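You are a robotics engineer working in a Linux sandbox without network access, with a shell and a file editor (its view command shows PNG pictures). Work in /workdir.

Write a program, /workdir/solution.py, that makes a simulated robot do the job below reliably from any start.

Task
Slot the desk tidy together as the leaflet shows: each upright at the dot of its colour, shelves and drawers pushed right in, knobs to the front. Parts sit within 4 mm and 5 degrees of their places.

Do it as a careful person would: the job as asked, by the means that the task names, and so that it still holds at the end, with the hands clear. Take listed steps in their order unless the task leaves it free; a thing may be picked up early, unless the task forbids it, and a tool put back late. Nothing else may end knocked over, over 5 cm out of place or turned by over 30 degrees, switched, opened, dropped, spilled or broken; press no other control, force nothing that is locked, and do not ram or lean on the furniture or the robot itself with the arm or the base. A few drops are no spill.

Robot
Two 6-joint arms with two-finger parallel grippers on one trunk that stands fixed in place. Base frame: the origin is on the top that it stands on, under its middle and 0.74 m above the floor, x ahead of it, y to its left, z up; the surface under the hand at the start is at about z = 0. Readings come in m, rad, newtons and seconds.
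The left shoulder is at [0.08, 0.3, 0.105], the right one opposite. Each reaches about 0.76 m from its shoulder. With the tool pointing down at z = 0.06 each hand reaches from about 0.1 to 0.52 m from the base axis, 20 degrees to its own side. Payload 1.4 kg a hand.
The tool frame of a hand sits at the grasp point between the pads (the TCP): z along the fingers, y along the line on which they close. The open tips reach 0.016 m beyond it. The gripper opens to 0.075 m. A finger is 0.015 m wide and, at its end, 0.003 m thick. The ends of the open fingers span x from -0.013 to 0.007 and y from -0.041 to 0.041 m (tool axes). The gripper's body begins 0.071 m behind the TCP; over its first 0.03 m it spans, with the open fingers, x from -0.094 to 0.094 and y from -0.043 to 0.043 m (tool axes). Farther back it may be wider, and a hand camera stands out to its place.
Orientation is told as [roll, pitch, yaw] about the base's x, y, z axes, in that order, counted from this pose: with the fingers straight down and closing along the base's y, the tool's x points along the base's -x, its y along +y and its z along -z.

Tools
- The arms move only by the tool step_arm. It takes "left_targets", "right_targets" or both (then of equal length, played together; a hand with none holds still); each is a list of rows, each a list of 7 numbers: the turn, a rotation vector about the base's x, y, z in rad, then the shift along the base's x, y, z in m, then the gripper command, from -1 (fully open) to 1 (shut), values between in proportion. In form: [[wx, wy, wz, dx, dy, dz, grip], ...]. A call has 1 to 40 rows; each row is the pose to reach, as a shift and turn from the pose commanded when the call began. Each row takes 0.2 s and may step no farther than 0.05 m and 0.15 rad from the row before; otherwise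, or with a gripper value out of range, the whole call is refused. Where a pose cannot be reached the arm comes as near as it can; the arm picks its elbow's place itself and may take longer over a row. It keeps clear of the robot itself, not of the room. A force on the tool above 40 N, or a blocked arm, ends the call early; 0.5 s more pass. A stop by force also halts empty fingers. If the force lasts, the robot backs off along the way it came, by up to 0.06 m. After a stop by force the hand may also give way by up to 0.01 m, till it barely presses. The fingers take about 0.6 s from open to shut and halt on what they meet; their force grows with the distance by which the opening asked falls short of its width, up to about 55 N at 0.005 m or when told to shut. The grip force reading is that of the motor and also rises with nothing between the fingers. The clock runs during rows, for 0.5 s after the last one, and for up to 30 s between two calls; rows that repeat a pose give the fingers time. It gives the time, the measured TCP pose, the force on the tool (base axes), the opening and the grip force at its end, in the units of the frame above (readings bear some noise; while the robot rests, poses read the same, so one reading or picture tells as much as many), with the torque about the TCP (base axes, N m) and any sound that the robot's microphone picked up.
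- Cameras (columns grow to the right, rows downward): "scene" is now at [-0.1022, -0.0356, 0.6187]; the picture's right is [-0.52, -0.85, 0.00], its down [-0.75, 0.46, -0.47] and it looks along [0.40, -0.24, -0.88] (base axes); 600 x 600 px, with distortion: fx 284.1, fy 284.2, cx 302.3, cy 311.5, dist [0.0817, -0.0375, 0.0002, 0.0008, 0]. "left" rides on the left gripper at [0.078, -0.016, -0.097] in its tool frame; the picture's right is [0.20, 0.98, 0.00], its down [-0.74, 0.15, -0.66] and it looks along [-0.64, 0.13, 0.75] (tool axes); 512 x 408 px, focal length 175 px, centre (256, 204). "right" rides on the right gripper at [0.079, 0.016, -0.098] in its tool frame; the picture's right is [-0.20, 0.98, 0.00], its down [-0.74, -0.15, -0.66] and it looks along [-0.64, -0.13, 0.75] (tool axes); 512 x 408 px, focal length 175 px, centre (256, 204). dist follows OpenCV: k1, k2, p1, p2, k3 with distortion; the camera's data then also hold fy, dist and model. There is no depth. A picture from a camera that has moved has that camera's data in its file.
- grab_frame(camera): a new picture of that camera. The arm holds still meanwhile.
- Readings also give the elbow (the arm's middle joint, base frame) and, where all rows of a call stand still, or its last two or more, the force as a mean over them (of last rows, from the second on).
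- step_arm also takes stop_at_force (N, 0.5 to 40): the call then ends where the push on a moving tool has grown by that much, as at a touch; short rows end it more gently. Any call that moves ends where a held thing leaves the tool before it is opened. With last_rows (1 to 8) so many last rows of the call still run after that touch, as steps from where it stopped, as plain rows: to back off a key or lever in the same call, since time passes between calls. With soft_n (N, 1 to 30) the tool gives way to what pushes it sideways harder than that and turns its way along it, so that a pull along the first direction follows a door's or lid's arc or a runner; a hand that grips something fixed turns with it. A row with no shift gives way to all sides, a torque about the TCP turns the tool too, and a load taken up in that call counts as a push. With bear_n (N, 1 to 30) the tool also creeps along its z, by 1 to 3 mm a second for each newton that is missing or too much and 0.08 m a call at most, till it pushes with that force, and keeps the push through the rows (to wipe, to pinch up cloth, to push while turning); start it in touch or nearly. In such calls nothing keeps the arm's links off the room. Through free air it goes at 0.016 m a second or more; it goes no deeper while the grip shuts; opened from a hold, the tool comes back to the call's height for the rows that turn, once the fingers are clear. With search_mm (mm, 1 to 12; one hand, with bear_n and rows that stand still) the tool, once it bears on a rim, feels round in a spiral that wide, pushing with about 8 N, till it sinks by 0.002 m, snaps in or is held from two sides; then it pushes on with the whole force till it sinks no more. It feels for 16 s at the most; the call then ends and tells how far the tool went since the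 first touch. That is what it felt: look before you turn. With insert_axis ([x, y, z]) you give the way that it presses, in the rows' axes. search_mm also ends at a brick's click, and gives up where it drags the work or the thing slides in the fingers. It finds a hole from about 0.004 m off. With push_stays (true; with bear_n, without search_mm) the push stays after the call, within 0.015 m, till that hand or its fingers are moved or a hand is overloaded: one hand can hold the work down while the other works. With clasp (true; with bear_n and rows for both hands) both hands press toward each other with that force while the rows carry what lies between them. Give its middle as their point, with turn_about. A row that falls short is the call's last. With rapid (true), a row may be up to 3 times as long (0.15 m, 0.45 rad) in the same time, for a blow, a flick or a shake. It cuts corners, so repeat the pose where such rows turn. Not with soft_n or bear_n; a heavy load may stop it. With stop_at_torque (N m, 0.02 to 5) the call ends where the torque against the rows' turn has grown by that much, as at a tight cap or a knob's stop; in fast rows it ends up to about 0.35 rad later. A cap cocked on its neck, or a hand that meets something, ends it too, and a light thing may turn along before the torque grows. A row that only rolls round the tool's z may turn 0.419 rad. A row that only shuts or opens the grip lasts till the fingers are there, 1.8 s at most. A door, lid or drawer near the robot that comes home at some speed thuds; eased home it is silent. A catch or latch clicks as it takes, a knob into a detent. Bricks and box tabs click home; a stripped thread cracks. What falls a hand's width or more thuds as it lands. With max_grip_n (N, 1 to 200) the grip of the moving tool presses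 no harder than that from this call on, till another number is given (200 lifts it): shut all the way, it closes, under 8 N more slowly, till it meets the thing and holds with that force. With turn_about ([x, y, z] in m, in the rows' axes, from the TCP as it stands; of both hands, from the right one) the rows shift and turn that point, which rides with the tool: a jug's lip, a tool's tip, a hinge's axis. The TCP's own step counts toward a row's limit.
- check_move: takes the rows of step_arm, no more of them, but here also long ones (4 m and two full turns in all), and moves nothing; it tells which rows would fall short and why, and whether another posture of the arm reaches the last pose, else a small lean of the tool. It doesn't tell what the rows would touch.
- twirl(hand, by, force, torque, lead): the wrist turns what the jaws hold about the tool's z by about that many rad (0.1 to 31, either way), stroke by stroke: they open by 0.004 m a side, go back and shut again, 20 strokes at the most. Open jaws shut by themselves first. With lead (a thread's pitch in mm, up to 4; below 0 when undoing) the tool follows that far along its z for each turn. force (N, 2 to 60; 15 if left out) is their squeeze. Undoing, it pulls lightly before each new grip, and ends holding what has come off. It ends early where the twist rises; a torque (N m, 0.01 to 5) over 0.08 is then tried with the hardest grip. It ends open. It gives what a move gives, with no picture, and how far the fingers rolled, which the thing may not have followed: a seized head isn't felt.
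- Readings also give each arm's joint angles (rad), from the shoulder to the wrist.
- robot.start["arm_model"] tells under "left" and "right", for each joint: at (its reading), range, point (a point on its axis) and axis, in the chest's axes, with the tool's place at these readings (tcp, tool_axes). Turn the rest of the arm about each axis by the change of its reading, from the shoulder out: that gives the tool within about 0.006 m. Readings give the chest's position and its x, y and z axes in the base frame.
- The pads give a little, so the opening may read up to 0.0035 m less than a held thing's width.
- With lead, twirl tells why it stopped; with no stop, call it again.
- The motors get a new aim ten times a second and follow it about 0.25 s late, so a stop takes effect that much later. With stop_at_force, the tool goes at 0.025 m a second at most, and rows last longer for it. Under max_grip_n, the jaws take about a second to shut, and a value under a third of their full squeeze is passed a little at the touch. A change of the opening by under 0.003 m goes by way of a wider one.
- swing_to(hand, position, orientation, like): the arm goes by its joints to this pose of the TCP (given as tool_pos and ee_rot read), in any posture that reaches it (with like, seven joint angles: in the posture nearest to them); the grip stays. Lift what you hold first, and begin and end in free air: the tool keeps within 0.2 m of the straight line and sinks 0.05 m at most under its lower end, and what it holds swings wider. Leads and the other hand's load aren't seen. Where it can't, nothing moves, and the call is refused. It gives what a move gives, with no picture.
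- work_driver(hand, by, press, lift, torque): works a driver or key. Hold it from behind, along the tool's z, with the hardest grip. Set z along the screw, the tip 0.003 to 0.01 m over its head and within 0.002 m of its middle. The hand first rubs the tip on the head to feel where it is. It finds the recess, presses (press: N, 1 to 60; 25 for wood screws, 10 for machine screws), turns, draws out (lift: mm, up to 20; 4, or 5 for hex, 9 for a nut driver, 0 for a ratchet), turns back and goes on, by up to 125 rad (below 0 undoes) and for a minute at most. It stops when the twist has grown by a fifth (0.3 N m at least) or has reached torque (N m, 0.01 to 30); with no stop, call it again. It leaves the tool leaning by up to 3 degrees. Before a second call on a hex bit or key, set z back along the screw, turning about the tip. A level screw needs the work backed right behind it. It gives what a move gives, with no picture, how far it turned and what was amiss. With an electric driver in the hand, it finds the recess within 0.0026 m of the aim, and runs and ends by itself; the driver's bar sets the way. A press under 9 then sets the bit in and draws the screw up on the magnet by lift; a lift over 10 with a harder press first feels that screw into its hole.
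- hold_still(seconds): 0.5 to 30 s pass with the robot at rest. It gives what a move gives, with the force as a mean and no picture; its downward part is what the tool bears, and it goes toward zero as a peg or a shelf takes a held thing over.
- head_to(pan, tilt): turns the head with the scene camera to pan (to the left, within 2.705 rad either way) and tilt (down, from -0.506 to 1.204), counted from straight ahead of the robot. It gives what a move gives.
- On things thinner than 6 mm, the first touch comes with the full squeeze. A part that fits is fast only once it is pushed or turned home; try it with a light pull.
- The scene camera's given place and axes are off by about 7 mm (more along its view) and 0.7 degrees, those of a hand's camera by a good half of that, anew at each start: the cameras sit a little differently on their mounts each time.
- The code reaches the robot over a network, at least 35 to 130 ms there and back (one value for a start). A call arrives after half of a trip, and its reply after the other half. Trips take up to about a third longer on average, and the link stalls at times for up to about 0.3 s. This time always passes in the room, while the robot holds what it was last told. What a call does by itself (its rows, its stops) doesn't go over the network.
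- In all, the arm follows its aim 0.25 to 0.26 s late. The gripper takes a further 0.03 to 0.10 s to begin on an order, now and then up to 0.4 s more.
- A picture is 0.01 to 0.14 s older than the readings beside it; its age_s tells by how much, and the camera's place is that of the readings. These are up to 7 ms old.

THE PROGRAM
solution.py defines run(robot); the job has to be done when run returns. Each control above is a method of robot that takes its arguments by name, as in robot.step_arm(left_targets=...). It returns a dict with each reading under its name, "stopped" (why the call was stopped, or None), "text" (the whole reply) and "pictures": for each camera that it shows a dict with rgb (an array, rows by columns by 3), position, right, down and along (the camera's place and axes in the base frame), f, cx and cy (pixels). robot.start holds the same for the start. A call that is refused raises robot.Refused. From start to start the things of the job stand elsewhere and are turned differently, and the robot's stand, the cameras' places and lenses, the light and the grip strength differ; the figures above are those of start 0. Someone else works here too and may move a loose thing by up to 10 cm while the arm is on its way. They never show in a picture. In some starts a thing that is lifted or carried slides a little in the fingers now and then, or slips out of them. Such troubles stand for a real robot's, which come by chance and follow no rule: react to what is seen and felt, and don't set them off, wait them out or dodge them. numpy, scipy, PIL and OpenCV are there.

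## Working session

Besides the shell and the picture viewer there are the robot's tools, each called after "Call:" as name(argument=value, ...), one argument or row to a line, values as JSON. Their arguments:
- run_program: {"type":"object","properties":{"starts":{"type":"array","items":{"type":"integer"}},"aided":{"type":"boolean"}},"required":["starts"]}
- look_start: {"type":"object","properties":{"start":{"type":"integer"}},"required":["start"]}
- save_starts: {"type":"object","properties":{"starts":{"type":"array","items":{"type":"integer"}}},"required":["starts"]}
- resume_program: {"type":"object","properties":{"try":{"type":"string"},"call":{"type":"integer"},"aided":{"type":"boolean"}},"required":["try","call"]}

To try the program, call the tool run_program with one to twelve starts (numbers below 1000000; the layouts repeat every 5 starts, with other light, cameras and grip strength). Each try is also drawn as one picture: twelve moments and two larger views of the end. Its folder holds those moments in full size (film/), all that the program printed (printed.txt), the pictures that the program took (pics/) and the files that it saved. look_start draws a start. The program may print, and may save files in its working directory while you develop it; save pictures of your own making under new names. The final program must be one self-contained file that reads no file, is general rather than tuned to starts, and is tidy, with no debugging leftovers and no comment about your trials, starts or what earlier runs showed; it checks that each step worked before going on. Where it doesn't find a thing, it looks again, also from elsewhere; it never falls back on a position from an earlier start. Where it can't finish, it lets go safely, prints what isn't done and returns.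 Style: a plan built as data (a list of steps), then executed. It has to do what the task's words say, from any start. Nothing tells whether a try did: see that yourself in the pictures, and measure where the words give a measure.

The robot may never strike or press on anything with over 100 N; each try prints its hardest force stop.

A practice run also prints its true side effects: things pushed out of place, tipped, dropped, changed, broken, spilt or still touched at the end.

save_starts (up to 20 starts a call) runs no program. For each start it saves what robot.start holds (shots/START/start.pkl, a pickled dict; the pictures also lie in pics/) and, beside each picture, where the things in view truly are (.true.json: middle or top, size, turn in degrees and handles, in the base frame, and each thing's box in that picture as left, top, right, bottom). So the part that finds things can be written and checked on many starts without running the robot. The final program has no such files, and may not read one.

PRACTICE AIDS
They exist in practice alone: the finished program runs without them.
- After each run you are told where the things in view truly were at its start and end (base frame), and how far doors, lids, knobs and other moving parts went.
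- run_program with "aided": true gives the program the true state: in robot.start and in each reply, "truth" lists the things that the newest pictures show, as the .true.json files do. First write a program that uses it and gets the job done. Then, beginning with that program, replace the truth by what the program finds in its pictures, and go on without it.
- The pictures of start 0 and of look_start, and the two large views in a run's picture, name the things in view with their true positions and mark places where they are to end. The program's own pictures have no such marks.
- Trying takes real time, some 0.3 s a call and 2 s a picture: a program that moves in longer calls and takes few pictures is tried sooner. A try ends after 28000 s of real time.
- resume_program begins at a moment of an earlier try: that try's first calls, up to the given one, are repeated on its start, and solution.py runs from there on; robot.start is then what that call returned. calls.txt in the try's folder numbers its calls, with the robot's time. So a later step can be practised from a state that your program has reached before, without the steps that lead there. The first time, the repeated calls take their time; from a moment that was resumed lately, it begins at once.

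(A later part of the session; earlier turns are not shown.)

```bash
cd /workdir; cat src/a_geom.py src/b_shape.py src/c_parts.py
```

```text
from contextlib import contextmanager, suppress
from dataclasses import dataclass
from functools import cache, cached_property, partial
from itertools import cycle, islice, permutations, product

import cv2
import numpy as np
from scipy.spatial import ConvexHull
from scipy.spatial.transform import Rotation

MM = 0.001
DEG = np.pi / 180
HANDS = ("left", "right")
X, Y, Z = np.eye(3)


# ---------------------------------------------------------------- poses

def turn(vector):
    """Rotation matrix of a rotation vector."""
    return cv2.Rodrigues(np.array(vector, float))[0]


def turn_vector(matrix):
    """Rotation vector of a rotation matrix."""
    return Rotation.from_matrix(matrix[:3, :3]).as_rotvec()


def frame(rotation=None, origin=(0, 0, 0)):
    pose = np.eye(4)
    if rotation is not None:
        pose[:3, :3] = rotation
    pose[:3, 3] = origin
    return pose


def shift(x=0.0, y=0.0, z=0.0):
    return frame(None, (x, y, z))


def spin(x=0.0, y=0.0, z=0.0):
    return frame(turn((x, y, z)))


def inverse(pose):
    return frame(pose[:3, :3].T, -pose[:3, :3].T @ pose[:3, 3])


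def apply(pose, points):
    return np.asarray(points) @ pose[:3, :3].T + pose[:3, 3]


def twist_pose(twist):
    """Pose of six numbers: shift, then rotation vector."""
    return frame(turn(twist[3:]), twist[:3])


def pose_twist(pose):
    return np.r_[pose[:3, 3], turn_vector(pose)]


def at(x=0.0, y=0.0, z=0.0):
    """A shift given in mm."""
    return shift(x * MM, y * MM, z * MM)


def on_table(x, y, yaw):
    return frame(turn((0, 0, yaw)), (x, y, 0))


def heading(pose):
    return np.arctan2(pose[1, 0], pose[0, 0])


def flattened(pose):
    return on_table(*pose[:2, 3], heading(pose))


def apart(first, last):
    """How far two poses are from each other, with a turn counted as the way of a point 0.1 m out."""
    return norm(last[:3, 3] - first[:3, 3]) + 0.1 * norm(turn_vector(inverse(first) @ last))


def between(first, last, share):
    """The pose a share of the way along the straight line from first to last."""
    rotation = turn(share * turn_vector(last[:3, :3] @ first[:3, :3].T)) @ first[:3, :3]
    return frame(rotation, first[:3, 3] + share * (last[:3, 3] - first[:3, 3]))


def grid(*axes):
    """All combinations of the values of some axes, one to a row."""
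    return np.stack(np.meshgrid(*axes, indexing="ij"), axis=-1).reshape(-1, len(axes))


def norm(vectors):
    return np.linalg.norm(vectors, axis=-1)


def cross(a, b):
    return np.stack([a[..., 1] * b[..., 2] - a[..., 2] * b[..., 1],
                     a[..., 2] * b[..., 0] - a[..., 0] * b[..., 2],
                     a[..., 0] * b[..., 1] - a[..., 1] * b[..., 0]], axis=-1)


# ---------------------------------------------------------------- solid models

PAINTS = {
    "white": (200, 200, 198), "table": (132, 97, 67), "pine": (170, 142, 98), "board": (83, 130, 160),
    "red": (192, 80, 77), "yellow": (205, 172, 77), "green": (82, 146, 94), "blue": (70, 100, 166),
    "pink": (185, 114, 128), "mint": (116, 160, 120), "purple": (130, 110, 162)}
PAINT_INDEX = {name: index for index, name in enumerate(PAINTS)}
PAINT_RGB = np.array(list(PAINTS.values()), float)


class Prism:
    """An outline (mm) drawn out along one axis; the outline's coordinates are the other two axes."""

    def __init__(self, outline, axis, low, high, paint="white"):
        outline = np.array(outline, float) * MM
        following = np.roll(outline, -1, axis=0)
        if np.sum(outline[:, 0] * following[:, 1] - outline[:, 1] * following[:, 0]) < 0:
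            outline = outline[::-1]
        self.corner = outline
        self.side = np.roll(outline, -1, axis=0) - outline
        self.outward = self.side[:, ::-1] * (1, -1) / norm(self.side)[:, None]
        self.axis, self.plane = axis, [k for k in range(3) if k != axis]
        self.low, self.high = sorted((low * MM, high * MM))
        self.paint = PAINT_INDEX[paint]
        self.bounds = np.array([self.lift(outline.min(0), self.low), self.lift(outline.max(0), self.high)])

    def lift(self, flat, level):
        points = np.zeros(np.shape(flat)[:-1] + (3,))
        points[..., self.plane] = flat
        points[..., self.axis] = level
        return points

    def encloses(self, flat):
        above = flat[:, 1:] - self.corner[:, 1]
        spans = (above < 0) != (above < self.side[:, 1])
        edge = self.corner[:, 0] + above * self.side[:, 0] / (self.side[:, 1] + 1e-12)
        return np.sum(spans & (flat[:, :1] < edge), axis=1) % 2 == 1

    def contains(self, points):
        level = points[:, self.axis]
        return (level > self.low) & (level < self.high) & self.encloses(points[:, self.plane])

    def cast(self, eye, rays):
        """Ray parameter of the first hit (inf for none) and the normal there."""
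        reach, normal = np.full(len(rays), np.inf), np.zeros((len(rays), 3))
        slabs = (self.bounds[:, None] - eye) / (rays + 1e-12)
        near = np.flatnonzero(np.maximum(slabs.min(0).max(1), 0) <= slabs.max(0).min(1))
        if len(near) == 0:
            return reach, normal
        flat, rise, start = rays[near][:, self.plane], rays[near, self.axis] + 1e-12, eye[self.plane]
        facing = flat @ self.outward.T
        t = np.sum((self.corner - start) * self.outward, axis=1) / np.minimum(facing, -1e-12)
        along = (t * (flat @ self.side.T) + np.sum((start - self.corner) * self.side, axis=1))
        level = eye[self.axis] + t * rise[:, None]
        t[(facing >= 0) | (t < 0) | (along < 0) | (along > np.sum(self.side ** 2, axis=1))
          | (level < self.low) | (level > self.high)] = np.inf
        wall = t.min(1)
        cap = (np.where(rise > 0, self.low, self.high) - eye[self.axis]) / rise
        cap[(cap < 0) | ~self.encloses(start + cap[:, None] * flat)] = np.inf
        reach[near] = np.minimum(wall, cap)
        normal[near] = np.where((cap < wall)[:, None], self.lift(0 * flat, -np.sign(rise)),
                                self.lift(self.outward[t.argmin(1)], 0))
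        return reach, normal

    def edges(self):
        for level in (self.low, self.high):
            yield from zip(self.lift(self.corner, level), self.lift(self.corner + self.side, level))
        sharp = self.corner[np.sum(self.outward * np.roll(self.outward, 1, axis=0), axis=1) < 0.8]
        yield from zip(self.lift(sharp, self.low), self.lift(sharp, self.high))


def rectangle(u0, u1, v0, v1):
    return [(u0, v0), (u1, v0), (u1, v1), (u0, v1)]


def circle(u, v, radius, sides=12):
    angle = (np.arange(sides) + 0.5) * 2 * np.pi / sides
    radius = radius * 2 / (1 + np.cos(np.pi / sides))
    return np.c_[u + radius * np.cos(angle), v + radius * np.sin(angle)]


def mirrored(half):
    """A whole outline from its right half."""
    return list(half) + [(-u, v) for u, v in reversed(half) if u]


def band(outline, axis, low, high):
    """The piece of an outline that lies between two levels of one coordinate."""
    outline = list(np.array(outline, float))
    for level, sign in ((low, 1), (high, -1)):
        kept = []
        for first, last in zip(outline, outline[1:] + outline[:1]):
            a, b = sign * (first[axis] - level), sign * (last[axis] - level)
            kept += [first] * int(a >= 0) + ([first + (last - first) * a / (a - b)] if a * b < 0 else [])
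        outline = kept
    return outline


def block(x0, x1, y0, y1, z0, z1, paint="white"):
    return Prism(rectangle(x0, x1, y0, y1), 2, z0, z1, paint)


def spot(outline, axis, level, paint):
    return Prism(outline, axis, level - 0.03, level + 0.03, paint)


class Hull:
    """The convex wrapping of some corners."""

    def __init__(self, corners):
        wrap = ConvexHull(corners)
        self.corners, self.facets = corners[wrap.vertices], corners[wrap.simplices]
        self.planes = np.unique(wrap.equations.round(5), axis=0)
        self.bounds = np.array([corners.min(0), corners.max(0)])

    def distance(self, points):
        return (points @ self.planes[:, :3].T + self.planes[:, 3]).max(-1)

    @cache
    def dots(self, spacing):
        """The corners, and points strewn over the surface."""
        share = np.array([(i, j, 24 - i - j) for i in range(25) for j in range(25 - i)]) / 24
        points = np.r_[self.corners, (share @ self.facets).reshape(-1, 3)]
        first = np.unique(np.floor(points / spacing + 0.37), axis=0, return_index=True)[1]
        return points[np.union1d(first, np.arange(len(self.corners)))]


class Shape:
    """Prisms and thin painted marks on them, with points strung along all their real edges."""

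    SPACING = 2.5 * MM

    def __init__(self, solids, marks=()):
        self.solids, self.prisms = list(solids), list(solids) + list(marks)
        points, tangents = self.string(edge for solid in self.solids for edge in solid.edges())
        real = self.is_crease(points, tangents)
        points, tangents = points[real], tangents[real]
        for mark in marks:
            level = (mark.low + mark.high) / 2
            rim = self.string(zip(mark.lift(mark.corner, level), mark.lift(mark.corner + mark.side, level)))
            points, tangents = np.r_[points, rim[0]], np.r_[tangents, rim[1]]
        unique = np.sort(np.unique(np.round(points / (0.6 * MM)), axis=0, return_index=True)[1])
        self.points, self.tangents = points[unique], tangents[unique]
        self.hull = Hull(np.concatenate([solid.lift(solid.corner, level) for solid in self.solids
                                         for level in (solid.low, solid.high)]))
        self.bounds, self.middle = self.hull.bounds, self.hull.bounds.mean(0)

    def string(self, edges):
        points, tangents = [], []
        for first, last in edges:
            length = norm(last - first)
            count = max(1, round(length / self.SPACING))
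            points.append(first + np.outer((np.arange(count) + 0.5) / count, last - first))
            tangents.append(np.tile((last - first) / length, (count, 1)))
        return np.concatenate(points), np.concatenate(tangents)

    def contains(self, points):
        return np.any([solid.contains(points) for solid in self.solids], axis=0)

    def is_crease(self, points, tangents):
        first = cross(tangents, np.array([0.36, 0.48, 0.8]))
        first /= norm(first)[:, None]
        second = cross(tangents, first)
        filled = sum(self.contains(points + 0.1 * MM * (np.cos(angle) * first + np.sin(angle) * second))
                     .astype(int) for angle in (np.arange(12) + 0.3) * np.pi / 6)
        return (filled > 0) & (filled < 12) & (filled != 6)


class Wires(Shape):
    """Bare lines (mm) that hide nothing."""

    def __init__(self, lines):
        lines = [np.array(line, float) * MM for line in lines]
        self.points, self.tangents = self.string(edge for line in lines for edge in zip(line, line[1:]))
        self.prisms, self.bounds = [], np.zeros((2, 3))


def cast(bodies, eye, rays):
    """First hits of rays on (shape, pose) pairs: ray parameter, normal, paint and the body's index."""
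    reach, normal = np.full(len(rays), np.inf), np.zeros((len(rays), 3))
    paint, owner = np.full(len(rays), -1), np.full(len(rays), -1)
    for index, (shape, pose) in enumerate(bodies):
        local_eye, local = apply(inverse(pose), eye), rays @ pose[:3, :3]
        slabs = (shape.bounds[:, None] + [[[-MM]], [[MM]]] - local_eye) / (local + 1e-12)
        near = np.flatnonzero(np.maximum(slabs.min(0).max(1), 0) <= slabs.max(0).min(1))
        for prism in shape.prisms if len(near) else ():
            t, n = prism.cast(local_eye, local[near])
            closer = t < reach[near]
            hit = near[closer]
            reach[hit], normal[hit] = t[closer], n[closer] @ pose[:3, :3].T
            paint[hit], owner[hit] = prism.paint, index
    return reach, normal, paint, owner


# ---------------------------------------------------------------- the kit, in mm
# Each part's own frame is turned as it stands in the tidy: x to the right, y to the back, z up.

SLOT_X = {"red": -96.5, "yellow": -36.5, "green": 36.5, "blue": 96.5}
SHELF_LEVELS = (57.5, 102.0)
PANEL_Y, RAIL_Y, BOARD_Y = -39.3, 25.0, 45.3


def base_shape():
    edges = [-111] + [x + side for x in SLOT_X.values() for side in (-4.75, 4.75)] + [111]
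    solids = [block(-105, 105, -50, 50, 0, 5), block(-111, 111, -58, -36.2, 0, 20),
              block(-111, 111, 30.2, 42.1, 0, 20), block(-111, 111, 48.6, 58, 0, 20),
              block(-111, -80.2, 42.1, 48.6, 0, 20), block(80.2, 111, 42.1, 48.6, 0, 20)]
    solids += [block(left, right, -36.2, 30.2, 0, 20) for left, right in zip(edges[::2], edges[1::2])]
    return Shape(solids, [spot(circle(x, -52.6, 4.3), 2, 20, colour) for colour, x in SLOT_X.items()])


def upright_shape(colour, left, right):
    """left and right tell the grooves of each face: "panel", or the number of shelves."""
    profile = [(-36, 7), (-35, 6), (29, 6), (30, 7), (30, 20), (42, 20), (42, 148), (28.3, 148), (28.3, 134), (21.7, 134),
               (21.7, 148), (0, 148), (-16, 142.5), (-48, 117), (-48, 20), (-36, 20)]
    solids = [Prism(profile, 0, -1.5, 1.5)]
    for side, grooves in ((-1, left), (1, right)):
        if grooves == "panel":
            axis, cuts = 0, [PANEL_Y - 3.3, PANEL_Y + 3.3]
        else:
            axis, cuts = 1, [level + rise for level in SHELF_LEVELS[:grooves] for rise in (0, 6.6)]
        cuts = [-200] + cuts + [200]
        solids += [Prism(band(profile, axis, low, high), 0, 1.5 * side, 4.5 * side)
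                   for low, high in zip(cuts[::2], cuts[1::2])]
    marks = [spot(circle(3, 130, 8.5), 0, side, colour) for side in (-4.5, 4.5)]
    return Shape(solids, marks + [spot(rectangle(-3.8, 3.8, 0.5, 18), 2, 148, colour)])


def board_shape():
    return Shape([Prism(mirrored([(80, 6), (80, 20), (101, 20), (101, 124)]), 1, -3, 3, "board")])


def rail_shape():
    notch = [(-7.2, 0), (-4.8, 5), (-4.8, 14), (4.8, 14), (4.8, 5), (7.2, 0)]
    outline = [(SLOT_X[colour] + x, z) for colour in ("green", "blue") for x, z in notch]
    outline += [(111, 0), (111, 34), (105, 40)]
    outline += [(26 * np.cos(a), 41 + 26 * np.sin(a)) for a in np.linspace(-0.04, 1.4, 6)]
    return Shape([Prism(mirrored(outline), 1, -3, 3)])


def panel_shape():
    outline = mirrored([(33, 0), (35, 2), (35, 74), (16, 74), (13.5, 68), (7.5, 63.3), (0, 62)])
    return Shape([Prism(outline, 1, -3, 3)], [spot(circle(0, 35, 20, 16), 1, -3, "yellow")])


def shelf_shape():
    return Shape([Prism(mirrored([(26.5, -45), (28.5, -43), (28.5, 43), (26.5, 45)]), 2, 0, 6)])


def drawer_shape(paint):
    solids = [block(-24.5, 24.5, -44, 44, 0, 3, paint), Prism(circle(0, 18, 6.5, 10), 1, -56, -51),
              Prism(circle(0, 18, 3.5, 8), 1, -51, -44)]
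    for side in (-1, 1):
        solids += [block(*sorted((21.5 * side, 24.5 * side)), -44, 44, 0, 35, paint),
                   block(-24.5, 24.5, *sorted((41 * side, 44 * side)), 0, 35, paint)]
    return Shape(solids)


def rest_shape():
    return Shape([block(-125, 125, y - 5, y + 5, 0, 14, "pine") for y in (-22, 22)])


# ---------------------------------------------------------------- the gripper, in mm in the tool's frame

def finger_lines(hand, opening):
    """The edges of the two fingers that stand out in the hand's own camera."""
    lines = []
    for near, (bend, top) in ((True, ((25.2, -53.8), -61.5)), (False, ((22.9, -48.5), -68))):
        outer = [(5.9, 2.7, 15), (5.9, 7.5, -11.7), (5.9, *bend), (5.9, bend[0], top)]
        outer += [(-24, bend[0], top)] * near
        side = -1 if near == (hand == "left") else 1
        lines += [[(x, side * (y + opening / MM / 2), z) for x, y, z in line]
                  for line in (outer, [(-5.3, -0.5, 14.9), (-48.4, 2.1, -32.2)])]
    return lines


def gripper_lumps(opening):
    """Corners of convex lumps that together cover the fingers and the gripper's body."""
    cuts = [(-6, 0, 3, 16), (-30, 1, 7.6, -12), (-66, 3, 25, -50), (-90, 4, 25.5, -68)]
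    lumps = []
    for side in (-1, 1):
        rings = [[(x, side * (y + opening / MM / 2), z) for x in (6, back) for y in (inner, outer)]
                 for back, inner, outer, z in cuts]
        lumps += [lower + upper for lower, upper in zip(rings, rings[1:])]
    lumps.append([(x, y, z) for x in (6, -94) for y in (-48, 48) for z in (-63, -100)])
    lumps.append([(x, y, z) for x in (-14, -74) for y in (-30, 30) for z in (-100, -165)])
    return np.array(lumps) * MM
```

```bash
cd /workdir; cat src/d_vision.py src/e_kin.py
```

```text
# ---------------------------------------------------------------- pictures

TABLE = np.array([(0.05, -0.93), (0.56, 0.93)])
HEADINGS = np.arange(-174, 0, 12) * DEG


class View:
    """A picture with its lens, and the camera's pose as read and as believed."""

    def __init__(self, picture):
        self.rgb = cv2.GaussianBlur(picture["rgb"].astype(np.float32), (0, 0), 0.5)
        self.focal = np.array([picture["f"], picture.get("fy", picture["f"])])
        self.centre = np.array([picture["cx"], picture["cy"]]) - 0.5
        self.dist = np.array(picture.get("dist", np.zeros(5)), float)
        axes = Rotation.from_matrix(np.c_[picture["right"], picture["down"], picture["along"]])
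        self.read = frame(axes.as_matrix(), picture["position"])
        self.pose = self.read.copy()
        self.size = np.array(self.rgb.shape[1::-1])
        self.blind = np.zeros(self.rgb.shape[:2], bool)

    def pixels(self, points):
        """Where points given in the camera's frame fall in the picture."""
        flat = points[..., :2] / np.maximum(points[..., 2:], 1e-3)
        if self.dist.any():
            k1, k2, p1, p2, _ = self.dist
            x, y = flat[..., 0], flat[..., 1]
            r2 = np.minimum(x * x + y * y, 2.0)
            scale = 1 + k1 * r2 + k2 * r2 * r2
            flat = np.stack([x * scale + 2 * p1 * x * y + p2 * (r2 + 2 * x * x),
                             y * scale + 2 * p2 * x * y + p1 * (r2 + 2 * y * y)], axis=-1)
        return flat * self.focal + self.centre

    def rays(self, pixels):
        """Directions in the camera's frame, with a depth of one."""
        flat = (np.asarray(pixels, float) - self.centre) / self.focal
        if self.dist.any():
            flat = cv2.undistortPoints(flat.reshape(-1, 1, 2), np.eye(3), self.dist).reshape(flat.shape)
        return np.concatenate([flat, np.ones(flat.shape[:-1] + (1,))], axis=-1)

    def shows(self, pixels, border=2):
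        inside = np.all((pixels > border) & (pixels < self.size - 1 - border), axis=-1)
        column, row = np.moveaxis(np.clip(np.round(pixels), 0, self.size - 1).astype(int), -1, 0)
        return inside & ~self.blind[row, column]

    def colours(self, pixels):
        mesh = pixels.reshape(len(pixels), -1, 2).astype(np.float32)
        found = cv2.remap(self.rgb, mesh, None, cv2.INTER_CUBIC, borderMode=cv2.BORDER_REPLICATE)
        return found.reshape(pixels.shape[:-1] + (3,))

    def covered(self, lumps, rim):
        """The pixels that convex lumps (sets of points in the base frame) cover, widened by a rim."""
        mask = np.zeros(self.blind.shape, np.uint8)
        for lump in lumps:
            local = apply(inverse(self.pose), lump)
            if local[:, 2].max() > 0.01:
                pixels = np.clip(self.pixels(local[local[:, 2] > 0.01]), -3000, 3000)
                cv2.fillConvexPoly(mask, cv2.convexHull(pixels.round().astype(np.int32)), 1)
        return cv2.dilate(mask, np.ones((2 * rim + 1,) * 2, np.uint8)) > 0

    @cached_property
    def likeness(self):
        """How much each pixel looks like each paint, with the light judged by the table's wood."""
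        tint = np.log(self.rgb + 8)
        wood = (np.diff(tint, axis=2) < -0.15).all(2) & ~self.blind
        if wood.sum() > 2000:
            tint += np.log(np.add(PAINTS["table"], 8)) - np.median(tint[wood], axis=0)
        likeness = []
        for name, rgb in PAINTS.items():
            miss = tint - np.log(np.add(rgb, 8), dtype=np.float32)
            light = miss.mean(2)
            hue = np.sum((miss - light[..., None]) ** 2, axis=2) / (0.12 if name in SLOT_X else 0.08) ** 2
            likeness.append(np.exp(-0.5 * (hue + ((light - np.clip(light, -1.1, 0.4)) / 0.15) ** 2)))
        return np.stack(likeness, axis=-1)

    def likeness_at(self, points, hidden):
        """The likeness to each paint at points of the base frame; zero where these cannot be seen."""
        local = apply(inverse(self.pose), points)
        pixels = self.pixels(local)
        column, row = np.moveaxis(np.clip(np.round(pixels), 0, self.size - 1).astype(int), -1, 0)
        seen = (local[..., 2] > 0.03) & self.shows(pixels) & ~hidden[row, column]
        return self.likeness[row, column] * seen[..., None]


def sketch(bodies, eye, size=36):
    """The points that an eye sees on some bodies, their paints, and points on the table all round them."""
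    corners = np.concatenate([apply(pose, shape.hull.corners) for shape, pose in bodies])
    shadow = eye + (corners - eye) * eye[2] / np.maximum(eye[2] - corners[:, 2:], 0.2 * eye[2])
    ground = grid(*np.linspace(shadow.min(0) - 0.02, shadow.max(0) + 0.02, size).T[:2], [0.0])
    reach, _, paint, _ = cast(bodies, eye, ground - eye)
    hit = paint >= 0
    near = cv2.dilate(hit.reshape(size, size).astype(np.uint8), np.ones((5, 5))).ravel() > 0
    random = np.random.default_rng(0)
    on, off = (random.permutation(np.flatnonzero(chosen))[:count] for chosen, count in ((hit, 140), (near & ~hit, 90)))
    return eye + (ground - eye)[on] * reach[on, None], paint[on], ground[off]


def colour_votes(likeness, paints, around):
    """How much the likenesses speak for paints at points on a thing, or for bare table at points around it."""
    table = likeness[..., PAINT_INDEX["table"]]
    if around:
        return table - likeness[..., np.setdiff1d(paints, PAINT_INDEX["pine"])].max(-1, initial=0)
    return np.take_along_axis(likeness, np.broadcast_to(paints, table.shape)[..., None], -1)[..., 0] - table


def likely_spots(view, bodies, hidden, area, count):
    """The spots in an area of the table (two corners) at which the colours of rigidly joined bodies show best."""
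    cell, pad = 8 * MM, 42
    xs, ys = (np.arange(round(low / cell) - pad, round(high / cell) + pad) * cell for low, high in zip(*area))
    points, paints, _ = sketch(bodies, np.array([0, -0.25, 0.7]))
    ring = sketch(bodies, 5 * Z)[2]
    levels = np.round(points[:, 2] / 0.012).astype(int)
    planes = {level: view.likeness_at(grid(xs, ys, [0.012 * level]).reshape(len(xs), len(ys), 3), hidden)
              for level in {0, *levels}}
    layers = {key: colour_votes(planes[key[0]], key[1], False) / len(points) for key in set(zip(levels, paints))}
    bare = np.maximum(*(colour_votes(planes[level], paints, True) for level in (0, levels.max())))
    maps = [layers[key] for key in zip(levels, paints)] + [bare / len(ring)] * len(ring)
    score = np.zeros((len(HEADINGS), len(xs) - 2 * pad, len(ys) - 2 * pad), np.float32)
    for total, yaw in zip(score, HEADINGS):
        cells = np.clip(np.round(apply(spin(z=yaw), np.r_[points, ring])[:, :2] / cell).astype(int), -pad, pad) + pad
        for layer, (i, j) in zip(maps, cells):
            total += layer[i:i + total.shape[0], j:j + total.shape[1]]
    score, spots = score.max(0), []
    for _ in range(count):
        i, j = np.unravel_index(score.argmax(), score.shape)
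        spots.append((xs[i + pad], ys[j + pad]))
        score[max(i - 4, 0):i + 5, max(j - 4, 0):j + 5] = -np.inf
    return spots


def likely_places(view, bodies, hidden, area, count):
    """Poses on the table at which the bodies' silhouette best suits the picture, each with its score."""
    moves, places = grid(*[np.arange(-5, 6) * 5 * MM] * 2, [0.0]), []
    for (x, y), yaw in product(likely_spots(view, bodies, hidden, area, 4), HEADINGS):
        place = on_table(x, y, yaw)
        points, paints, ring = sketch([(shape, place @ pose) for shape, pose in bodies], view.pose[:3, 3])
        if len(points) > 20:
            own, bare = (colour_votes(view.likeness_at(dots + moves[:, None], hidden), paints, around).mean(1)
                         for dots, around in ((points, False), (ring, True)))
            score = np.minimum((own + bare) / 2, 1.5 * own)
            places.append((score.max(), shift(*moves[score.argmax()]) @ place))
    return sorted(places, key=lambda entry: -entry[0])[:count]


def freedom(pivot, shifts_mm, turns_deg):
    """Twists (columns) for shifts along and turns about the axes of a pivot pose, each one spread large."""
    axes, origin = pivot[:3, :3].T, pivot[:3, 3]
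    twists = np.r_[np.c_[axes, 0 * axes] * MM, np.c_[cross(origin, axes), axes] * DEG]
    spreads = np.r_[np.broadcast_to(shifts_mm, 3), np.broadcast_to(turns_deg, 3)].astype(float)
    return (twists * spreads[:, None])[spreads > 0].T


def screw(twist):
    """The motion that a twist leads to."""
    move, rotation = twist[:3], twist[3:]
    bent = cross(rotation, move)
    return frame(turn(rotation), move + bent / 2 + cross(rotation, bent) / 6)


def unscrew(motion):
    """The twist that leads to a small motion."""
    rotation = turn_vector(motion)
    return np.r_[motion[:3, 3] - cross(rotation, motion[:3, 3]) / 2, rotation]


class Outline:
    """The visible edge points of some bodies in a view, and the picture's edges found across each."""

    def __init__(self, view, bodies, others, reach):
        eye = inverse(view.pose)
        bodies = [(shape, eye @ pose) for shape, pose in bodies]
        scene = bodies + [(shape, eye @ pose) for shape, pose in others]
        points = np.concatenate([apply(pose, shape.points) for shape, pose in bodies])
        tangents = np.concatenate([shape.tangents @ pose[:3, :3].T for shape, pose in bodies])
        pixels = view.pixels(points)
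        along = view.pixels(points + tangents * Shape.SPACING) - pixels
        length = norm(along) + 1e-9
        thinned = np.diff(np.floor(np.cumsum(np.minimum(length / 2.5, 1))), prepend=0) > 0
        keep = np.flatnonzero(thinned & (points[:, 2] > 0.03) & view.shows(pixels))
        keep = keep[(1 - cast(scene, np.zeros(3), points[keep])[0]) * norm(points[keep]) < 0.4 * MM]
        self.view, self.count = view, len(keep)
        self.points, self.pixels = points[keep], pixels[keep]
        along = along[keep] / length[keep, None]
        self.normals = along[:, ::-1] * (1, -1)
        if self.count:
            self.find_edges(along, self.expected_contrast(scene, eye), reach)

    def expected_contrast(self, scene, eye):
        """The change of log colour across each edge; none where the background is unknown."""
        up, height = eye[:3, 2], self.view.pose[2, 3]
        rays = self.view.rays(np.r_[self.pixels + 0.6 * self.normals, self.pixels - 0.6 * self.normals])
        _, normal, paint, _ = cast(scene, np.zeros(3), rays)
        colour = PAINT_RGB[paint] * (0.58 + 0.42 * np.maximum(normal @ up, -0.3))[:, None]
        ground = apply(self.view.pose, rays * (height / np.maximum(-rays @ up, 1e-6))[:, None])
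        on_top = (paint < 0) & np.all((ground[:, :2] > TABLE[0]) & (ground[:, :2] < TABLE[1]), axis=1)
        colour[paint < 0] = np.nan
        colour[on_top] = PAINTS["table"]
        return np.nan_to_num(np.log(colour[:self.count] / colour[self.count:]))

    def find_edges(self, along, contrast, reach):
        steps = np.arange(-reach - 1, reach + 1.01, 0.5)
        lines = self.pixels[:, None] + steps[None, :, None] * self.normals[:, None]
        colour = np.maximum(sum(self.view.colours(lines + k * along[:, None]) for k in (-1, 0, 1)) / 3, 0)
        slope = norm(colour[:, 2:] - colour[:, :-2]) * self.view.shows(lines[:, 1:-1], 0)
        before, peak, after = slope[:, :-2], slope[:, 1:-1], slope[:, 2:]
        place = steps[2:-2] + 0.25 * (after - before) / np.maximum(2 * peak - before - after, 1e-6)
        size = peak * 170 / (colour[:, 2:-2].mean(2) + 35)
        strength = np.where((peak >= before) & (peak > after) & (peak > 3.5), 1 - 150 / (size ** 2 + 150), 0)
        change = np.log((colour[:, 4:] + 8) / (colour[:, :-4] + 8))
        light = contrast.mean(1, keepdims=True)
        hue = norm(contrast - light)[:, None]
        same_hue = np.clip(np.einsum("nsc,nc->ns", change, contrast - light) / (0.2 * hue ** 2 + 1e-9), 0, 1)
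        same_light = (change.sum(2) * light > 0) | (np.abs(light) < np.where(hue > 0.2, 0.6, 0.3))
        strength *= np.where(hue > 0.2, same_hue, 1) * same_light
        best = np.argsort(-strength, axis=1)[:, :2 + reach // 2]
        self.weight = np.clip(np.hypot(hue / 0.45, light / 0.7), 0.2, 1)[:, 0]
        self.strength = np.take_along_axis(strength, best, 1)
        self.offset = np.where(self.strength > 0, np.take_along_axis(place, best, 1), 1e3)

    def travel(self, motion):
        """How far each point goes across its edge, in pixels, if the bodies move so in the camera's frame."""
        return np.sum((self.view.pixels(apply(motion, self.points)) - self.pixels) * self.normals, axis=1)

    def slopes(self, twists):
        return np.stack([self.travel(screw(twist * 0.01)) * 100 for twist in twists.T], axis=1)

    def support(self, travel, width):
        """Each point's best edge: how well it fits, and how far off it lies."""
        miss = self.offset - travel[:, None]
        match = self.strength * np.exp(-0.5 * (miss / width) ** 2)
        best = match.argmax(1)
        rows = np.arange(self.count)
        return match[rows, best], miss[rows, best]

    def search(self, twists, reach, start):
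        """The amounts of the twists that lay the most points on edges."""
        slopes = self.slopes(twists).astype(np.float32)
        steps = np.arange(-reach - 1, reach + 1.01, 0.5)
        random = np.random.default_rng(0)
        rows = (np.arange(self.count) * len(steps)).astype(np.int32)
        seeds, spread = -start[None], 1.0
        for width, draws in ((2.0, 2500), (1.6, 800), (1.2, 600), (0.9, 500), (0.8, 400)):
            match = self.strength[:, None] * np.exp(-0.5 * ((self.offset[:, None] - steps[:, None]) / width) ** 2)
            table = (match.max(2) * self.weight[:, None]).ravel()
            tries = seeds[random.integers(len(seeds), size=draws)]
            tries = np.r_[seeds, 0 * seeds[:1], tries + spread * random.normal(size=tries.shape)]
            cells = np.clip(2 * (tries.astype(np.float32) @ slopes.T + reach + 1) + 0.5, 0, len(steps) - 1)
            score = table[cells.astype(np.int32) + rows].sum(1) / self.weight.sum()
            score -= 0.004 * np.sum((tries + start) ** 2, axis=1)
            seeds, spread = tries[np.argsort(-score)[:12]], spread * 0.42
        return seeds[0]


class HeldOutline(Outline):
    """The outline of a part in the fingers: its shading is unknown, and its few cross edges tell the most."""

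    def expected_contrast(self, scene, eye):
        return np.zeros((self.count, 3))

    def find_edges(self, along, contrast, reach):
        super().find_edges(along, contrast, reach)
        rarity = np.sum((self.normals @ self.normals.T) ** 8, axis=1) ** -0.75
        self.weight = 0.6 * rarity / rarity.mean()


class ShadedOutline(Outline):
    """The outline of a part in the tidy, where shadows may turn light and dark round."""

    def expected_contrast(self, scene, eye):
        contrast = super().expected_contrast(scene, eye)
        return contrast - 0.5 * contrast.mean(1, keepdims=True)


class Fit:
    """Lays the edges of rigidly joined bodies on those of a picture.

    twists (base frame) tell how the bodies may lie off their given poses. motion is the correction,
    quality the share of the visible outline that was found, and count the number of points on it.
    """

    def __init__(self, view, bodies, twists, others=(), reach=10, traced=Outline):
        eye = inverse(view.pose)
        rotation = eye[:3, :3]
        turns = rotation @ twists[3:]
        local = np.r_[rotation @ twists[:3] + cross(eye[:3, 3], turns.T).T, turns]
        self.amounts = np.zeros(twists.shape[1])
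        self.motion, self.quality, self.count = np.eye(4), 0.0, 0
        self.doubt = twists @ twists.T
        for span in ([reach] if reach > 3 else []) + [3, 2]:
            outline = traced(view, [(shape, self.motion @ pose) for shape, pose in bodies], others, span)
            if outline.count < 12:
                self.quality = 0.0
                return
            step = outline.search(local, span, self.amounts) if span > 3 else 0 * self.amounts
            slopes = outline.slopes(local)
            for width in (1.0, 0.8, 0.6, 0.5) if span > 2 else (0.5, 0.45, 0.4):
                match, miss = outline.support(outline.travel(screw(local @ step)), width)
                weighted = slopes.T * match * outline.weight / 0.6 ** 2
                firmness = weighted @ slopes + np.eye(len(step))
                step = step + np.linalg.solve(firmness, weighted @ np.clip(miss, -3, 3) - self.amounts - step)
            self.amounts = self.amounts + step
            self.motion = screw(twists @ step) @ self.motion
        match, _ = outline.support(outline.travel(screw(local @ step)), 0.8)
        self.outline, self.match, self.count = outline, match, outline.count
        self.quality = np.average(match, weights=outline.weight)
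        self.doubt = twists @ np.linalg.solve(firmness, twists.T)


# ---------------------------------------------------------------- the arm's geometry

JOINT_RANGE = np.array([[-2.583, -1.536, 0.035, -1.536, 0.035, -2.06], [3.019, 2.06, 3.054, 1.536, 3.107, 2.06]])
JOINT_LEVER = np.array([0.4, 0.45, 0.4, 0.28, 0.22, 0.12])
TOOL_DOWN = np.diag([-1.0, 1.0, -1.0])
UPPER_ARM, FOREARM, WRIST_DROP = 0.264, np.array([0.245, 0.0, 0.06]), 0.074
TOOL_FROM_WRIST = np.array([0.044, 0.0, 0.1662])
HOME = np.array([0.02, 0.43, 1.33, 1.39, 1.57, 0.02])
COLUMN = Hull(np.r_[grid((-90, 55), (-55, 55), (-105, 35)), grid([85], (-25, 25), (-105, -5))] * MM)


def about(axis, angles):
    """Rotation matrices about one of the three axes."""
    first, second = (axis + 1) % 3, (axis + 2) % 3
    matrix = np.zeros(np.shape(angles) + (3, 3))
    matrix[..., axis, axis] = 1
    matrix[..., first, first] = matrix[..., second, second] = np.cos(angles)
    matrix[..., second, first] = np.sin(angles)
    matrix[..., first, second] = -np.sin(angles)
    return matrix


class Linkage:
    """Six joint readings to a tool pose and back, for one or many at a time.

    The joints truly stand off their readings by offsets. The tool's place is read about right in the HOME
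    posture all the same, so the foot shifts to make up for them there.
    """

    def __init__(self, hand):
        self.side = 1 if hand == "left" else -1
        self.foot, self.offsets = np.array([0.06, 0.3 * self.side, 0.105]), np.zeros(6)

    @property
    def column(self):
        return COLUMN, shift(*self.foot)

    def correct(self, amounts):
        """Adds to the offsets (six amounts, degrees) and to the tool's misplacement at HOME (three, mm)."""
        before = self.pose(HOME)
        self.offsets = self.offsets + amounts[:6] * DEG
        self.foot = self.foot + (before - self.pose(HOME))[:3, 3] + amounts[6:] * MM

    def corrections(self, joints):
        """How the hand moves for each amount of a correction (columns)."""
        twists, at_home = self.twists(joints), self.twists(HOME)
        twists[:3] -= at_home[:3] + cross(at_home[3:].T, self.pose(HOME)[:3, 3]).T
        return np.c_[twists * DEG, np.eye(6, 3) * MM]

    def unfold(self, joints):
        """The tool's pose, and the places of the shoulder, the elbow and the two wrist joints."""
        q = np.moveaxis(joints + self.offsets, -1, 0)
        swung = about(2, -self.side * q[0])
        wrist = swung @ about(1, q[1] + q[2] + q[3] - np.pi)
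        places = [self.foot + 0.02 * swung[..., 0]]
        places.append(places[-1] + UPPER_ARM * (swung @ about(1, q[1]))[..., 2])
        places.append(places[-1] + swung @ about(1, q[1] + q[2] - np.pi / 2) @ FOREARM)
        places.append(places[-1] - WRIST_DROP * wrist[..., 2])
        pose = np.zeros(q.shape[1:] + (4, 4))
        pose[..., :3, :3] = wrist @ about(0, self.side * (q[4] - np.pi / 2)) @ about(2, self.side * q[5]) @ TOOL_DOWN
        pose[..., :3, 3] = places[-1] + pose[..., :3, :3] @ TOOL_FROM_WRIST
        pose[..., 3, 3] = 1
        return pose, np.stack(places, axis=-2)

    def pose(self, joints):
        return self.unfold(joints)[0]

    def twists(self, joints):
        """How the hand moves for a small turn of each joint (columns)."""
        change = (self.pose(joints + 1e-6 * np.eye(6)) @ inverse(self.pose(joints)) - np.eye(4)) / 1e-6
        return change[:, [0, 1, 2, 2, 0, 1], [3, 3, 3, 1, 2, 0]].T

    def joints(self, pose):
        """The joint readings at a pose; not-a-number where the arm is too short."""
        wrist = pose[..., :3, 3] - pose[..., :3, :3] @ TOOL_FROM_WRIST - self.foot
        swing = np.arctan2(wrist[..., 1], wrist[..., 0])
        local = about(2, -swing) @ pose[..., :3, :3] @ TOOL_DOWN
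        pitch = np.arctan2(local[..., 0, 2], local[..., 2, 2])
        out = norm(wrist[..., :2]) - 0.02 + WRIST_DROP * np.sin(pitch)
        up = wrist[..., 2] + WRIST_DROP * np.cos(pitch)
        span, lower = np.hypot(out, up), norm(FOREARM)
        with np.errstate(invalid="ignore"):
            shoulder = np.arctan2(out, up) - np.arccos((UPPER_ARM ** 2 + span ** 2 - lower ** 2) / (2 * UPPER_ARM * span))
            elbow = np.arccos((span ** 2 - UPPER_ARM ** 2 - lower ** 2) / (2 * UPPER_ARM * lower))
        elbow = elbow + np.arctan2(FOREARM[2], FOREARM[0])
        return np.stack([-self.side * swing, shoulder, elbow, pitch + np.pi - shoulder - elbow,
                         np.pi / 2 - self.side * np.arcsin(np.clip(local[..., 1, 2], -1, 1)),
                         self.side * np.arctan2(local[..., 1, 0], local[..., 1, 1])], axis=-1) - self.offsets

    def eased(self, pose, room=0.06):
        """The pose, leaned outward about its tool point as little as gives the joints some room."""
        outward = (pose[:3, 3] - self.foot) * (1, 1, 0)
        axis = cross(outward, Z) / norm(outward)
        poses = np.array([frame(turn(axis * lean * DEG) @ pose[:3, :3], pose[:3, 3]) for lean in range(21)])
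        return poses[np.argmax(np.minimum(leeway(self.joints(poses)), room))]


def leeway(joints):
    """How far the nearest joint is from the end of its travel or the arm from full stretch, in rad."""
    room = np.minimum(joints - JOINT_RANGE[0], JOINT_RANGE[1] - joints)
    room[..., 2] = np.minimum(room[..., 2], joints[..., 2] - 0.5)
    return np.nan_to_num(room.min(-1), nan=-1.0)
```

```bash
cd /workdir; cat src/f_room.py src/g_arm.py
```

```text
# ---------------------------------------------------------------- the things on the table, and ways round them

class Thing:
    """Something that stands on the table, sits in another thing or is held by an arm.

    seat is its pose in its carrier, or as the last picture showed it; place is the best guess from all
    pictures of where it stands on the table.
    """

    def __init__(self, name, shape):
        self.name, self.shape = name, shape
        self.carrier, self.seat, self.place = None, None, None

    def put(self, carrier, seat):
        self.carrier, self.seat = carrier, seat
        self.place = flattened(seat) if carrier is None else None

    def correct(self, amounts):
        if self.place is not None:
            self.put(None, screw(self.twists @ amounts) @ self.place)

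    @property
    def twists(self):
        return freedom(self.place, (1, 1, 0), (0, 0, 1))

    @property
    def pose(self):
        return self.seat if self.carrier is None else self.carrier.pose @ self.seat

    @property
    def root(self):
        return self.carrier.root if isinstance(self.carrier, Thing) else self

    @property
    def body(self):
        return self.shape, self.pose

    @property
    def obstacle(self):
        return self.shape.hull, self.pose


def rod(first, last, radius):
    """A hull round a straight stretch."""
    ball = np.r_[np.eye(3), -np.eye(3), grid(*[(-0.6, 0.6)] * 3)] * radius
    return Hull(np.r_[first + ball, last + ball])


LINK_RADIUS, CAMERA_RADIUS, FAR = 0.045, 0.022, 0.04
TRUNK = [rod(0 * Z, 0.04 * Z, 0.06), rod(0.04 * Z, np.array([-0.12, 0, 0.6]), 0.04)]
LEAFLET_ZONE = Hull(np.array([(x, y, z) for x, z in ((0.505, 0), (0.6, 0.27), (0.8, 0.27), (0.8, 0)) for y in (-1, 1)]))
WALL = Hull(grid((0.72, 0.9), (-1.5, 1.5), (0, 1.5)))
FIXTURES = [(hull, np.eye(4)) for hull in TRUNK + [LEAFLET_ZONE, WALL]]


@cache
def gripper_skin(opening_mm):
    """Points all over the fingers and the gripper's body, in the tool's frame."""
    return np.concatenate([Hull(lump).dots((7 if lump[:, 2].min() > -0.07 else 16) * MM)
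                           for lump in gripper_lumps(opening_mm * MM)])


def gaps_to(obstacles, points, radius=0):
    """For each of some (hull, pose) pairs: the least distance to each row of points with their radii."""
    gaps, radius = np.full((len(obstacles), len(points)), FAR), np.broadcast_to(radius, points.shape[1])
    by_axis = np.ascontiguousarray(np.moveaxis(points, -1, 0), np.float32)
    reach = (radius + FAR).astype(np.float32)
    for least, (hull, pose) in zip(gaps, obstacles):
        corners, inside = apply(pose, hull.corners).astype(np.float32), True
        for values, low, high in zip(by_axis, corners.min(0), corners.max(0)):
            inside = inside & (values > low - reach) & (values < high + reach)
        row, point = np.nonzero(inside)
        if len(row):
            np.minimum.at(least, row, hull.distance(apply(inverse(pose), points[row, point])) - radius[point])
    return gaps


class Sweep:
    """How near an arm, with its fingers at some opening and its load, comes to the table and some obstacles."""

    def __init__(self, arm, obstacles, opening, load=()):
        self.link, self.obstacles = arm.link, obstacles
        skin = [gripper_skin(round(opening / MM))] + [apply(seat, shape.hull.dots(12 * MM)) for shape, seat in load]
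        stalk = np.linspace(arm.mount[:3, 3], (-0.02, 0, -0.13), 4)
        self.skin = np.concatenate(skin + [stalk])
        self.radius = np.r_[np.zeros(len(self.skin) - 4), [CAMERA_RADIUS] * 4, [LINK_RADIUS] * 13]

    def gaps(self, joints):
        """The distances to each obstacle, the arm's own column and the table (rows), for rows of joint angles."""
        pose, places = self.link.unfold(joints)
        steps = np.linspace(0, 1, 6)[:, None]
        points = np.concatenate([self.skin @ pose[:, :3, :3].transpose(0, 2, 1) + pose[:, None, :3, 3],
                                 places[:, :1] + steps[1:] * (places[:, 1:2] - places[:, :1]),
                                 places[:, 1:2] + steps * (places[:, 2:3] - places[:, 1:2]),
                                 places[:, 3:], (places[:, 2:3] + places[:, 3:]) / 2], axis=1)
        own = gaps_to([self.link.column], points[:, :len(self.skin)], self.radius[:len(self.skin)])
        return np.vstack([gaps_to(self.obstacles, points, self.radius), own, (points[..., 2] - self.radius).min(1) + 2 * MM])

    def exits(self, joints):
        """Joint angles on straight lines out from a pose: up, and along the gap between the fingers."""
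        pose = self.link.pose(joints)
        along = cross(pose[:3, 1], Z)
        poses = [shift(*far * (ahead * along + up * Z)) @ pose @ spin(y=far * lean)
                 for ahead, up in ((0, 1), (1, 0.1), (-1, 0.1), (0.7, 0.7), (-0.7, 0.7))
                 for far in (0.04, 0.1) for lean in (-3, 0, 3)]
        joints = self.link.joints(np.array(poses))
        return joints[leeway(joints) > 0]


class Route:
    """A search for a way through joint space that keeps a margin, or less from what is near at its ends."""

    def __init__(self, sweep, first, last, margin):
        self.sweep, self.ends, self.margin = sweep, np.array([first, last]), margin
        gaps = sweep.gaps(self.ends)
        self.end_margins = np.minimum(gaps - 3 * MM, gaps / 2)[:, None]
        self.random = np.random.default_rng(0)

    def is_free(self, joints):
        margins = self.end_margins + 0.08 * norm((joints[:, None] - self.ends) * JOINT_LEVER)
        return np.all(self.sweep.gaps(joints) >= np.minimum(margins.min(-1), self.margin), axis=0)

    def joins(self, first, last):
        line = np.linspace(first, last, 2 + int(np.abs(last - first) @ JOINT_LEVER / 0.02))
        return self.is_free(line[2::5]).all() and self.is_free(line).all() if len(line) > 8 else self.is_free(line).all()

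    def grow(self, tree):
        """Adds free branches to a tree, which is a list of ways from its root."""
        tips, count = np.array([way[-1] for way in tree]), 24
        chosen = self.random.integers(len(tree))
        line = self.ends[0] + self.random.uniform(0, 1, (count, 1)) * (self.ends[1] - self.ends[0])
        aims = np.r_[line + self.random.normal((0, -0.3, -0.2, -0.2, 0, 0), (0.4, 0.4, 0.4, 0.6, 0.3, 0.4), (count, 6)),
                     self.sweep.exits(tips[chosen])[::1 if len(tree) == 1 else 2]]
        parents = norm((aims[:, None] - tips) * JOINT_LEVER).argmin(1)
        parents[count:] = chosen
        steps = np.clip(aims, JOINT_RANGE[0] + 0.04, JOINT_RANGE[1] - 0.04) - tips[parents]
        steps *= np.minimum(1, 0.2 / (np.abs(steps) @ JOINT_LEVER + 1e-9))[:, None]
        lines = tips[parents, None] + np.linspace(0.1, 1, 10)[:, None] * steps[:, None]
        reached = self.is_free(lines.reshape(-1, 6)).reshape(-1, 10).cumprod(1).sum(1)
        grown = [tree[parent] + [line[free - 1]] for parent, line, free in zip(parents, lines, reached) if free > 2]
        tree += grown
        return grown

    def shortened(self, way):
        for _ in range(3):
            points = [*np.linspace(way[:-1], way[1:], 3, endpoint=False, axis=1).reshape(-1, 6), way[-1]]
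            way, here = [points[0]], 0
            while here < len(points) - 1:
                here = next((k for k in range(len(points) - 1, here + 1, -1) if self.joins(points[here], points[k])), here + 1)
                way.append(points[here])
            way = way[::-1]
        return way[::-1]

    def corners(self, rounds):
        """The corners of a free way, or None."""
        if self.joins(*self.ends):
            return self.ends
        trees = [[[end]] for end in self.ends]
        for side in islice(cycle((0, 1)), rounds):
            grown, others = self.grow(trees[side]), trees[1 - side]
            tips = np.array([way[-1] for way in others])
            for near in [grown[index] for index in self.random.permutation(len(grown))[:8]]:
                far = others[np.argmin(norm((tips - near[-1]) * JOINT_LEVER) + self.random.uniform(0, 0.15, len(tips)))]
                if self.joins(near[-1], far[-1]):
                    return self.shortened((near + far[::-1])[::1 - 2 * side])
        debug("route failed", self.margin, self.end_margins.min(0), [len(tree) for tree in trees], *self.ends)
        return None


# ---------------------------------------------------------------- moving an arm

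FRICTION = np.array([6, 14, 14, 12.5, 11.5, 11.5]) * 1e-3
STIFFNESS = np.array([80, 80, 80, 10, 10, 10.0])
WIDEST = 0.075


class Trouble(Exception):
    """A step cannot go on as it was meant to."""


class Arm:
    """One arm, steered by its joints. told is the linkage as the robot takes it, link as the pictures teach it.

    aim is the command, less the arm's sag. way tells in which direction each joint last moved, and band
    by how much its command has to lead it against its friction.
    """

    def __init__(self, robot, hand):
        self.robot, self.hand = robot, hand
        self.told, self.link = Linkage(hand), Linkage(hand)
        self.take(robot.start)
        self.aim, self.way, self.band = self.joints, np.zeros(6), FRICTION.copy()
        self.width = self.opening
        self.given_mount = inverse(self.pose) @ View(robot.start["pictures"][hand]).read
        self.mount, self.calibrated = self.given_mount, False

    def take(self, reply):
        rotation = Rotation.from_euler("xyz", reply[self.hand + "_ee_rot"]).as_matrix() @ TOOL_DOWN
        self.joints = self.told.joints(frame(rotation, reply[self.hand + "_tool_pos"]))
        self.opening = reply[self.hand + "_opening"]
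        self.force = np.array(reply[self.hand + "_contact_force"])
        self.reply = reply

    @property
    def pose(self):
        return self.link.pose(self.joints)

    @property
    def camera(self):
        return self.pose @ self.mount

    @property
    def twists(self):
        return self.link.corrections(self.joints)

    @property
    def give(self):
        """Twists for how far the camera may be bent away from its pose in free air."""
        return np.c_[freedom(self.camera, 0.7, 0.1), self.link.twists(self.joints) * 0.2 * DEG]

    def correct(self, amounts):
        self.link.correct(amounts)

    def send(self, commands):
        """Plays rows of joint angles; tells whether they all ran."""
        commands = list(np.clip(commands, JOINT_RANGE[0] + 0.005, JOINT_RANGE[1] - 0.005))
        while commands:
            rows = [self.aim]
            while commands and len(rows) <= 40:
                step = pose_twist(inverse(self.told.pose(rows[-1])) @ self.told.pose(commands[0]))
                size = max(norm(step[:3]) / 0.042, norm(step[3:]) / 0.13)
                rows.append(commands.pop(0) if size <= 1 else rows[-1] + (commands[0] - rows[-1]) / np.ceil(size))
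            start, *poses = self.told.pose(np.array(rows))
            grip = np.clip(1 - 2 * self.width / WIDEST, -1, 1)
            targets = [[*turn_vector(pose @ inverse(start)), *(pose - start)[:3, 3], grip] for pose in poses]
            try:
                self.take(self.robot.step_arm(**{self.hand + "_targets": np.array(targets).tolist()}))
            except self.robot.Refused as refusal:
                raise Trouble(f"the {self.hand} arm refuses a move") from refusal
            self.aim = rows[-1]
            trace(self)
            if self.reply["stopped"] or "out of reach" in self.reply["text"]:
                self.aim, self.way = self.joints, np.zeros(6)
            if self.reply["stopped"]:
                return False
        return True

    def follow(self, path):
        """Goes along rows of joint angles, leading each joint by what its friction swallows."""
        commands, before = [], self.joints
        for joints in path:
            onward = (joints - before) * self.way > 0
            moving = onward | (np.abs(joints - before) > 1.2e-3)
            self.way = np.where(moving, np.sign(joints - before), self.way)
            before = np.where(moving, joints, before)
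            commands.append(joints + self.way * self.band)
        return self.send(commands + commands[-1:])

    def move(self, path):
        """Follows a path through free air, and learns from where the joints come to rest."""
        way, start = self.way, self.joints
        if not self.follow(path):
            raise Trouble(f"the {self.hand} arm was stopped on its way")
        if np.abs(self.joints - start).max() < 0.06:
            surplus = (self.aim - self.joints) * self.way - self.band
            self.band = np.clip(self.band + 0.12 * surplus * (way * self.way < 0), 0.6 * FRICTION, 1.5 * FRICTION)
        self.aim = np.where(self.way != 0, self.joints + self.way * self.band, self.aim)

    def solve(self, poses):
        joints = self.link.joints(np.array(poses))
        if leeway(joints).min() < -0.08:
            raise Trouble(f"the {self.hand} arm cannot reach there")
        return joints

    def straight(self, pose, step=0.008):
        """Joint angles along the straight line to a pose."""
        start = self.pose
        twist = pose_twist(inverse(start) @ pose)
        count = 1 + int(max(norm(twist[:3]), 0.2 * norm(twist[3:])) / step)
        return self.solve([between(start, pose, (k + 1) / count) for k in range(count)])

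    def glide(self, pose, step=0.008):
        self.move(self.straight(pose, step))

    def settle(self, pose, point=(0, 0, 0), tolerance=0.9 * MM):
        """In free air: goes straight to a pose and trims the joints until a point of the tool is there; gives the miss."""
        for _ in range(4):
            self.glide(pose)
            miss = max(norm(apply(self.pose, point) - apply(pose, point)),
                       0.12 * norm(turn_vector(inverse(pose) @ self.pose)))
            debug("  settle", (self.link.joints(pose) - self.joints) * 1000, self.way, round(miss / MM, 2))
            if miss < tolerance:
                break
        return miss

    def press(self, poses, point, forces):
        """In touch: goes on from the first of some poses, the soft joints wound up to push at a point of the tool."""
        path, commands = self.solve(poses), []
        for pose, before, joints, force in zip(poses[1:], path, path[1:], forces[1:]):
            twists = self.link.twists(joints)
            giving = np.linalg.solve(twists, np.r_[force * 0.3 * MM, 0, 0, 0])
            lead = np.clip((joints - before + giving) / 6e-4, -1, 1) * self.band
            commands.append(joints + lead + np.r_[force, cross(apply(pose, point), force)] @ twists / STIFFNESS)
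        self.way = np.zeros(6)
        if not self.send(commands + commands[-1:]):
            raise Trouble(f"the {self.hand} arm was stopped")

    def relax(self):
        self.way = np.zeros(6)
        self.send([self.joints] * 2)

    def set_fingers(self, width):
        if width != self.width:
            self.width = width
            self.send([self.aim] * 3)

    def find_fingers(self, view):
        """Learns from a picture of the open fingers where the camera truly sits."""
        view.pose = self.given_mount
        fingers = [(Wires(finger_lines(self.hand, self.opening)), np.eye(4))]
        fit = Fit(view, fingers, freedom(view.pose, (3, 3, 5), 0.3), reach=30)
        debug("fingers", self.hand, round(fit.quality, 2), tw(inverse(view.pose) @ inverse(fit.motion) @ view.pose))
        if fit.quality > 0.6:
            self.mount, self.calibrated = inverse(fit.motion) @ self.given_mount, True

    def look(self):
        view = View(self.robot.grab_frame(camera=self.hand)["pictures"][self.hand])
        self.joints = self.told.joints(view.read @ inverse(self.given_mount))
        if not self.calibrated and self.opening > 0.06:
            self.find_fingers(view)
        view.pose = self.camera
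        view.blind = view.covered(apply(self.pose, gripper_lumps(self.opening)), 1)
        return view

    def hulls(self):
        pose, places = self.link.unfold(self.joints)
        links = [rod(first, last, LINK_RADIUS) for first, last in zip(places, places[1:])]
        hand = Hull(np.r_[gripper_lumps(self.opening).reshape(-1, 3), self.mount[None, :3, 3] + (0.02, 0, 0)])
        return [(hull, np.eye(4)) for hull in links] + [self.link.column, (hand, pose)]


class Head:
    """The scene camera, with what the pictures teach about how it sits."""

    def __init__(self, robot, arms):
        self.robot, self.arms = robot, arms
        self.read, self.fix = np.eye(4), np.eye(4)

    @property
    def camera(self):
        return self.read @ self.fix

    @property
    def twists(self):
        return freedom(self.camera, 1, 1)

    @property
    def give(self):
        return freedom(self.camera, 0.7, 0.1)

    def correct(self, amounts):
        self.fix = self.fix @ twist_pose(amounts * np.repeat((MM, DEG), 3))

    def look(self):
        view = View(self.robot.grab_frame(camera="scene")["pictures"]["scene"])
        self.read = view.read
        view.pose = self.camera
        view.blind = view.covered([apply(pose, hull.corners) for arm in self.arms for hull, pose in arm.hulls()], 4)
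        return view
```

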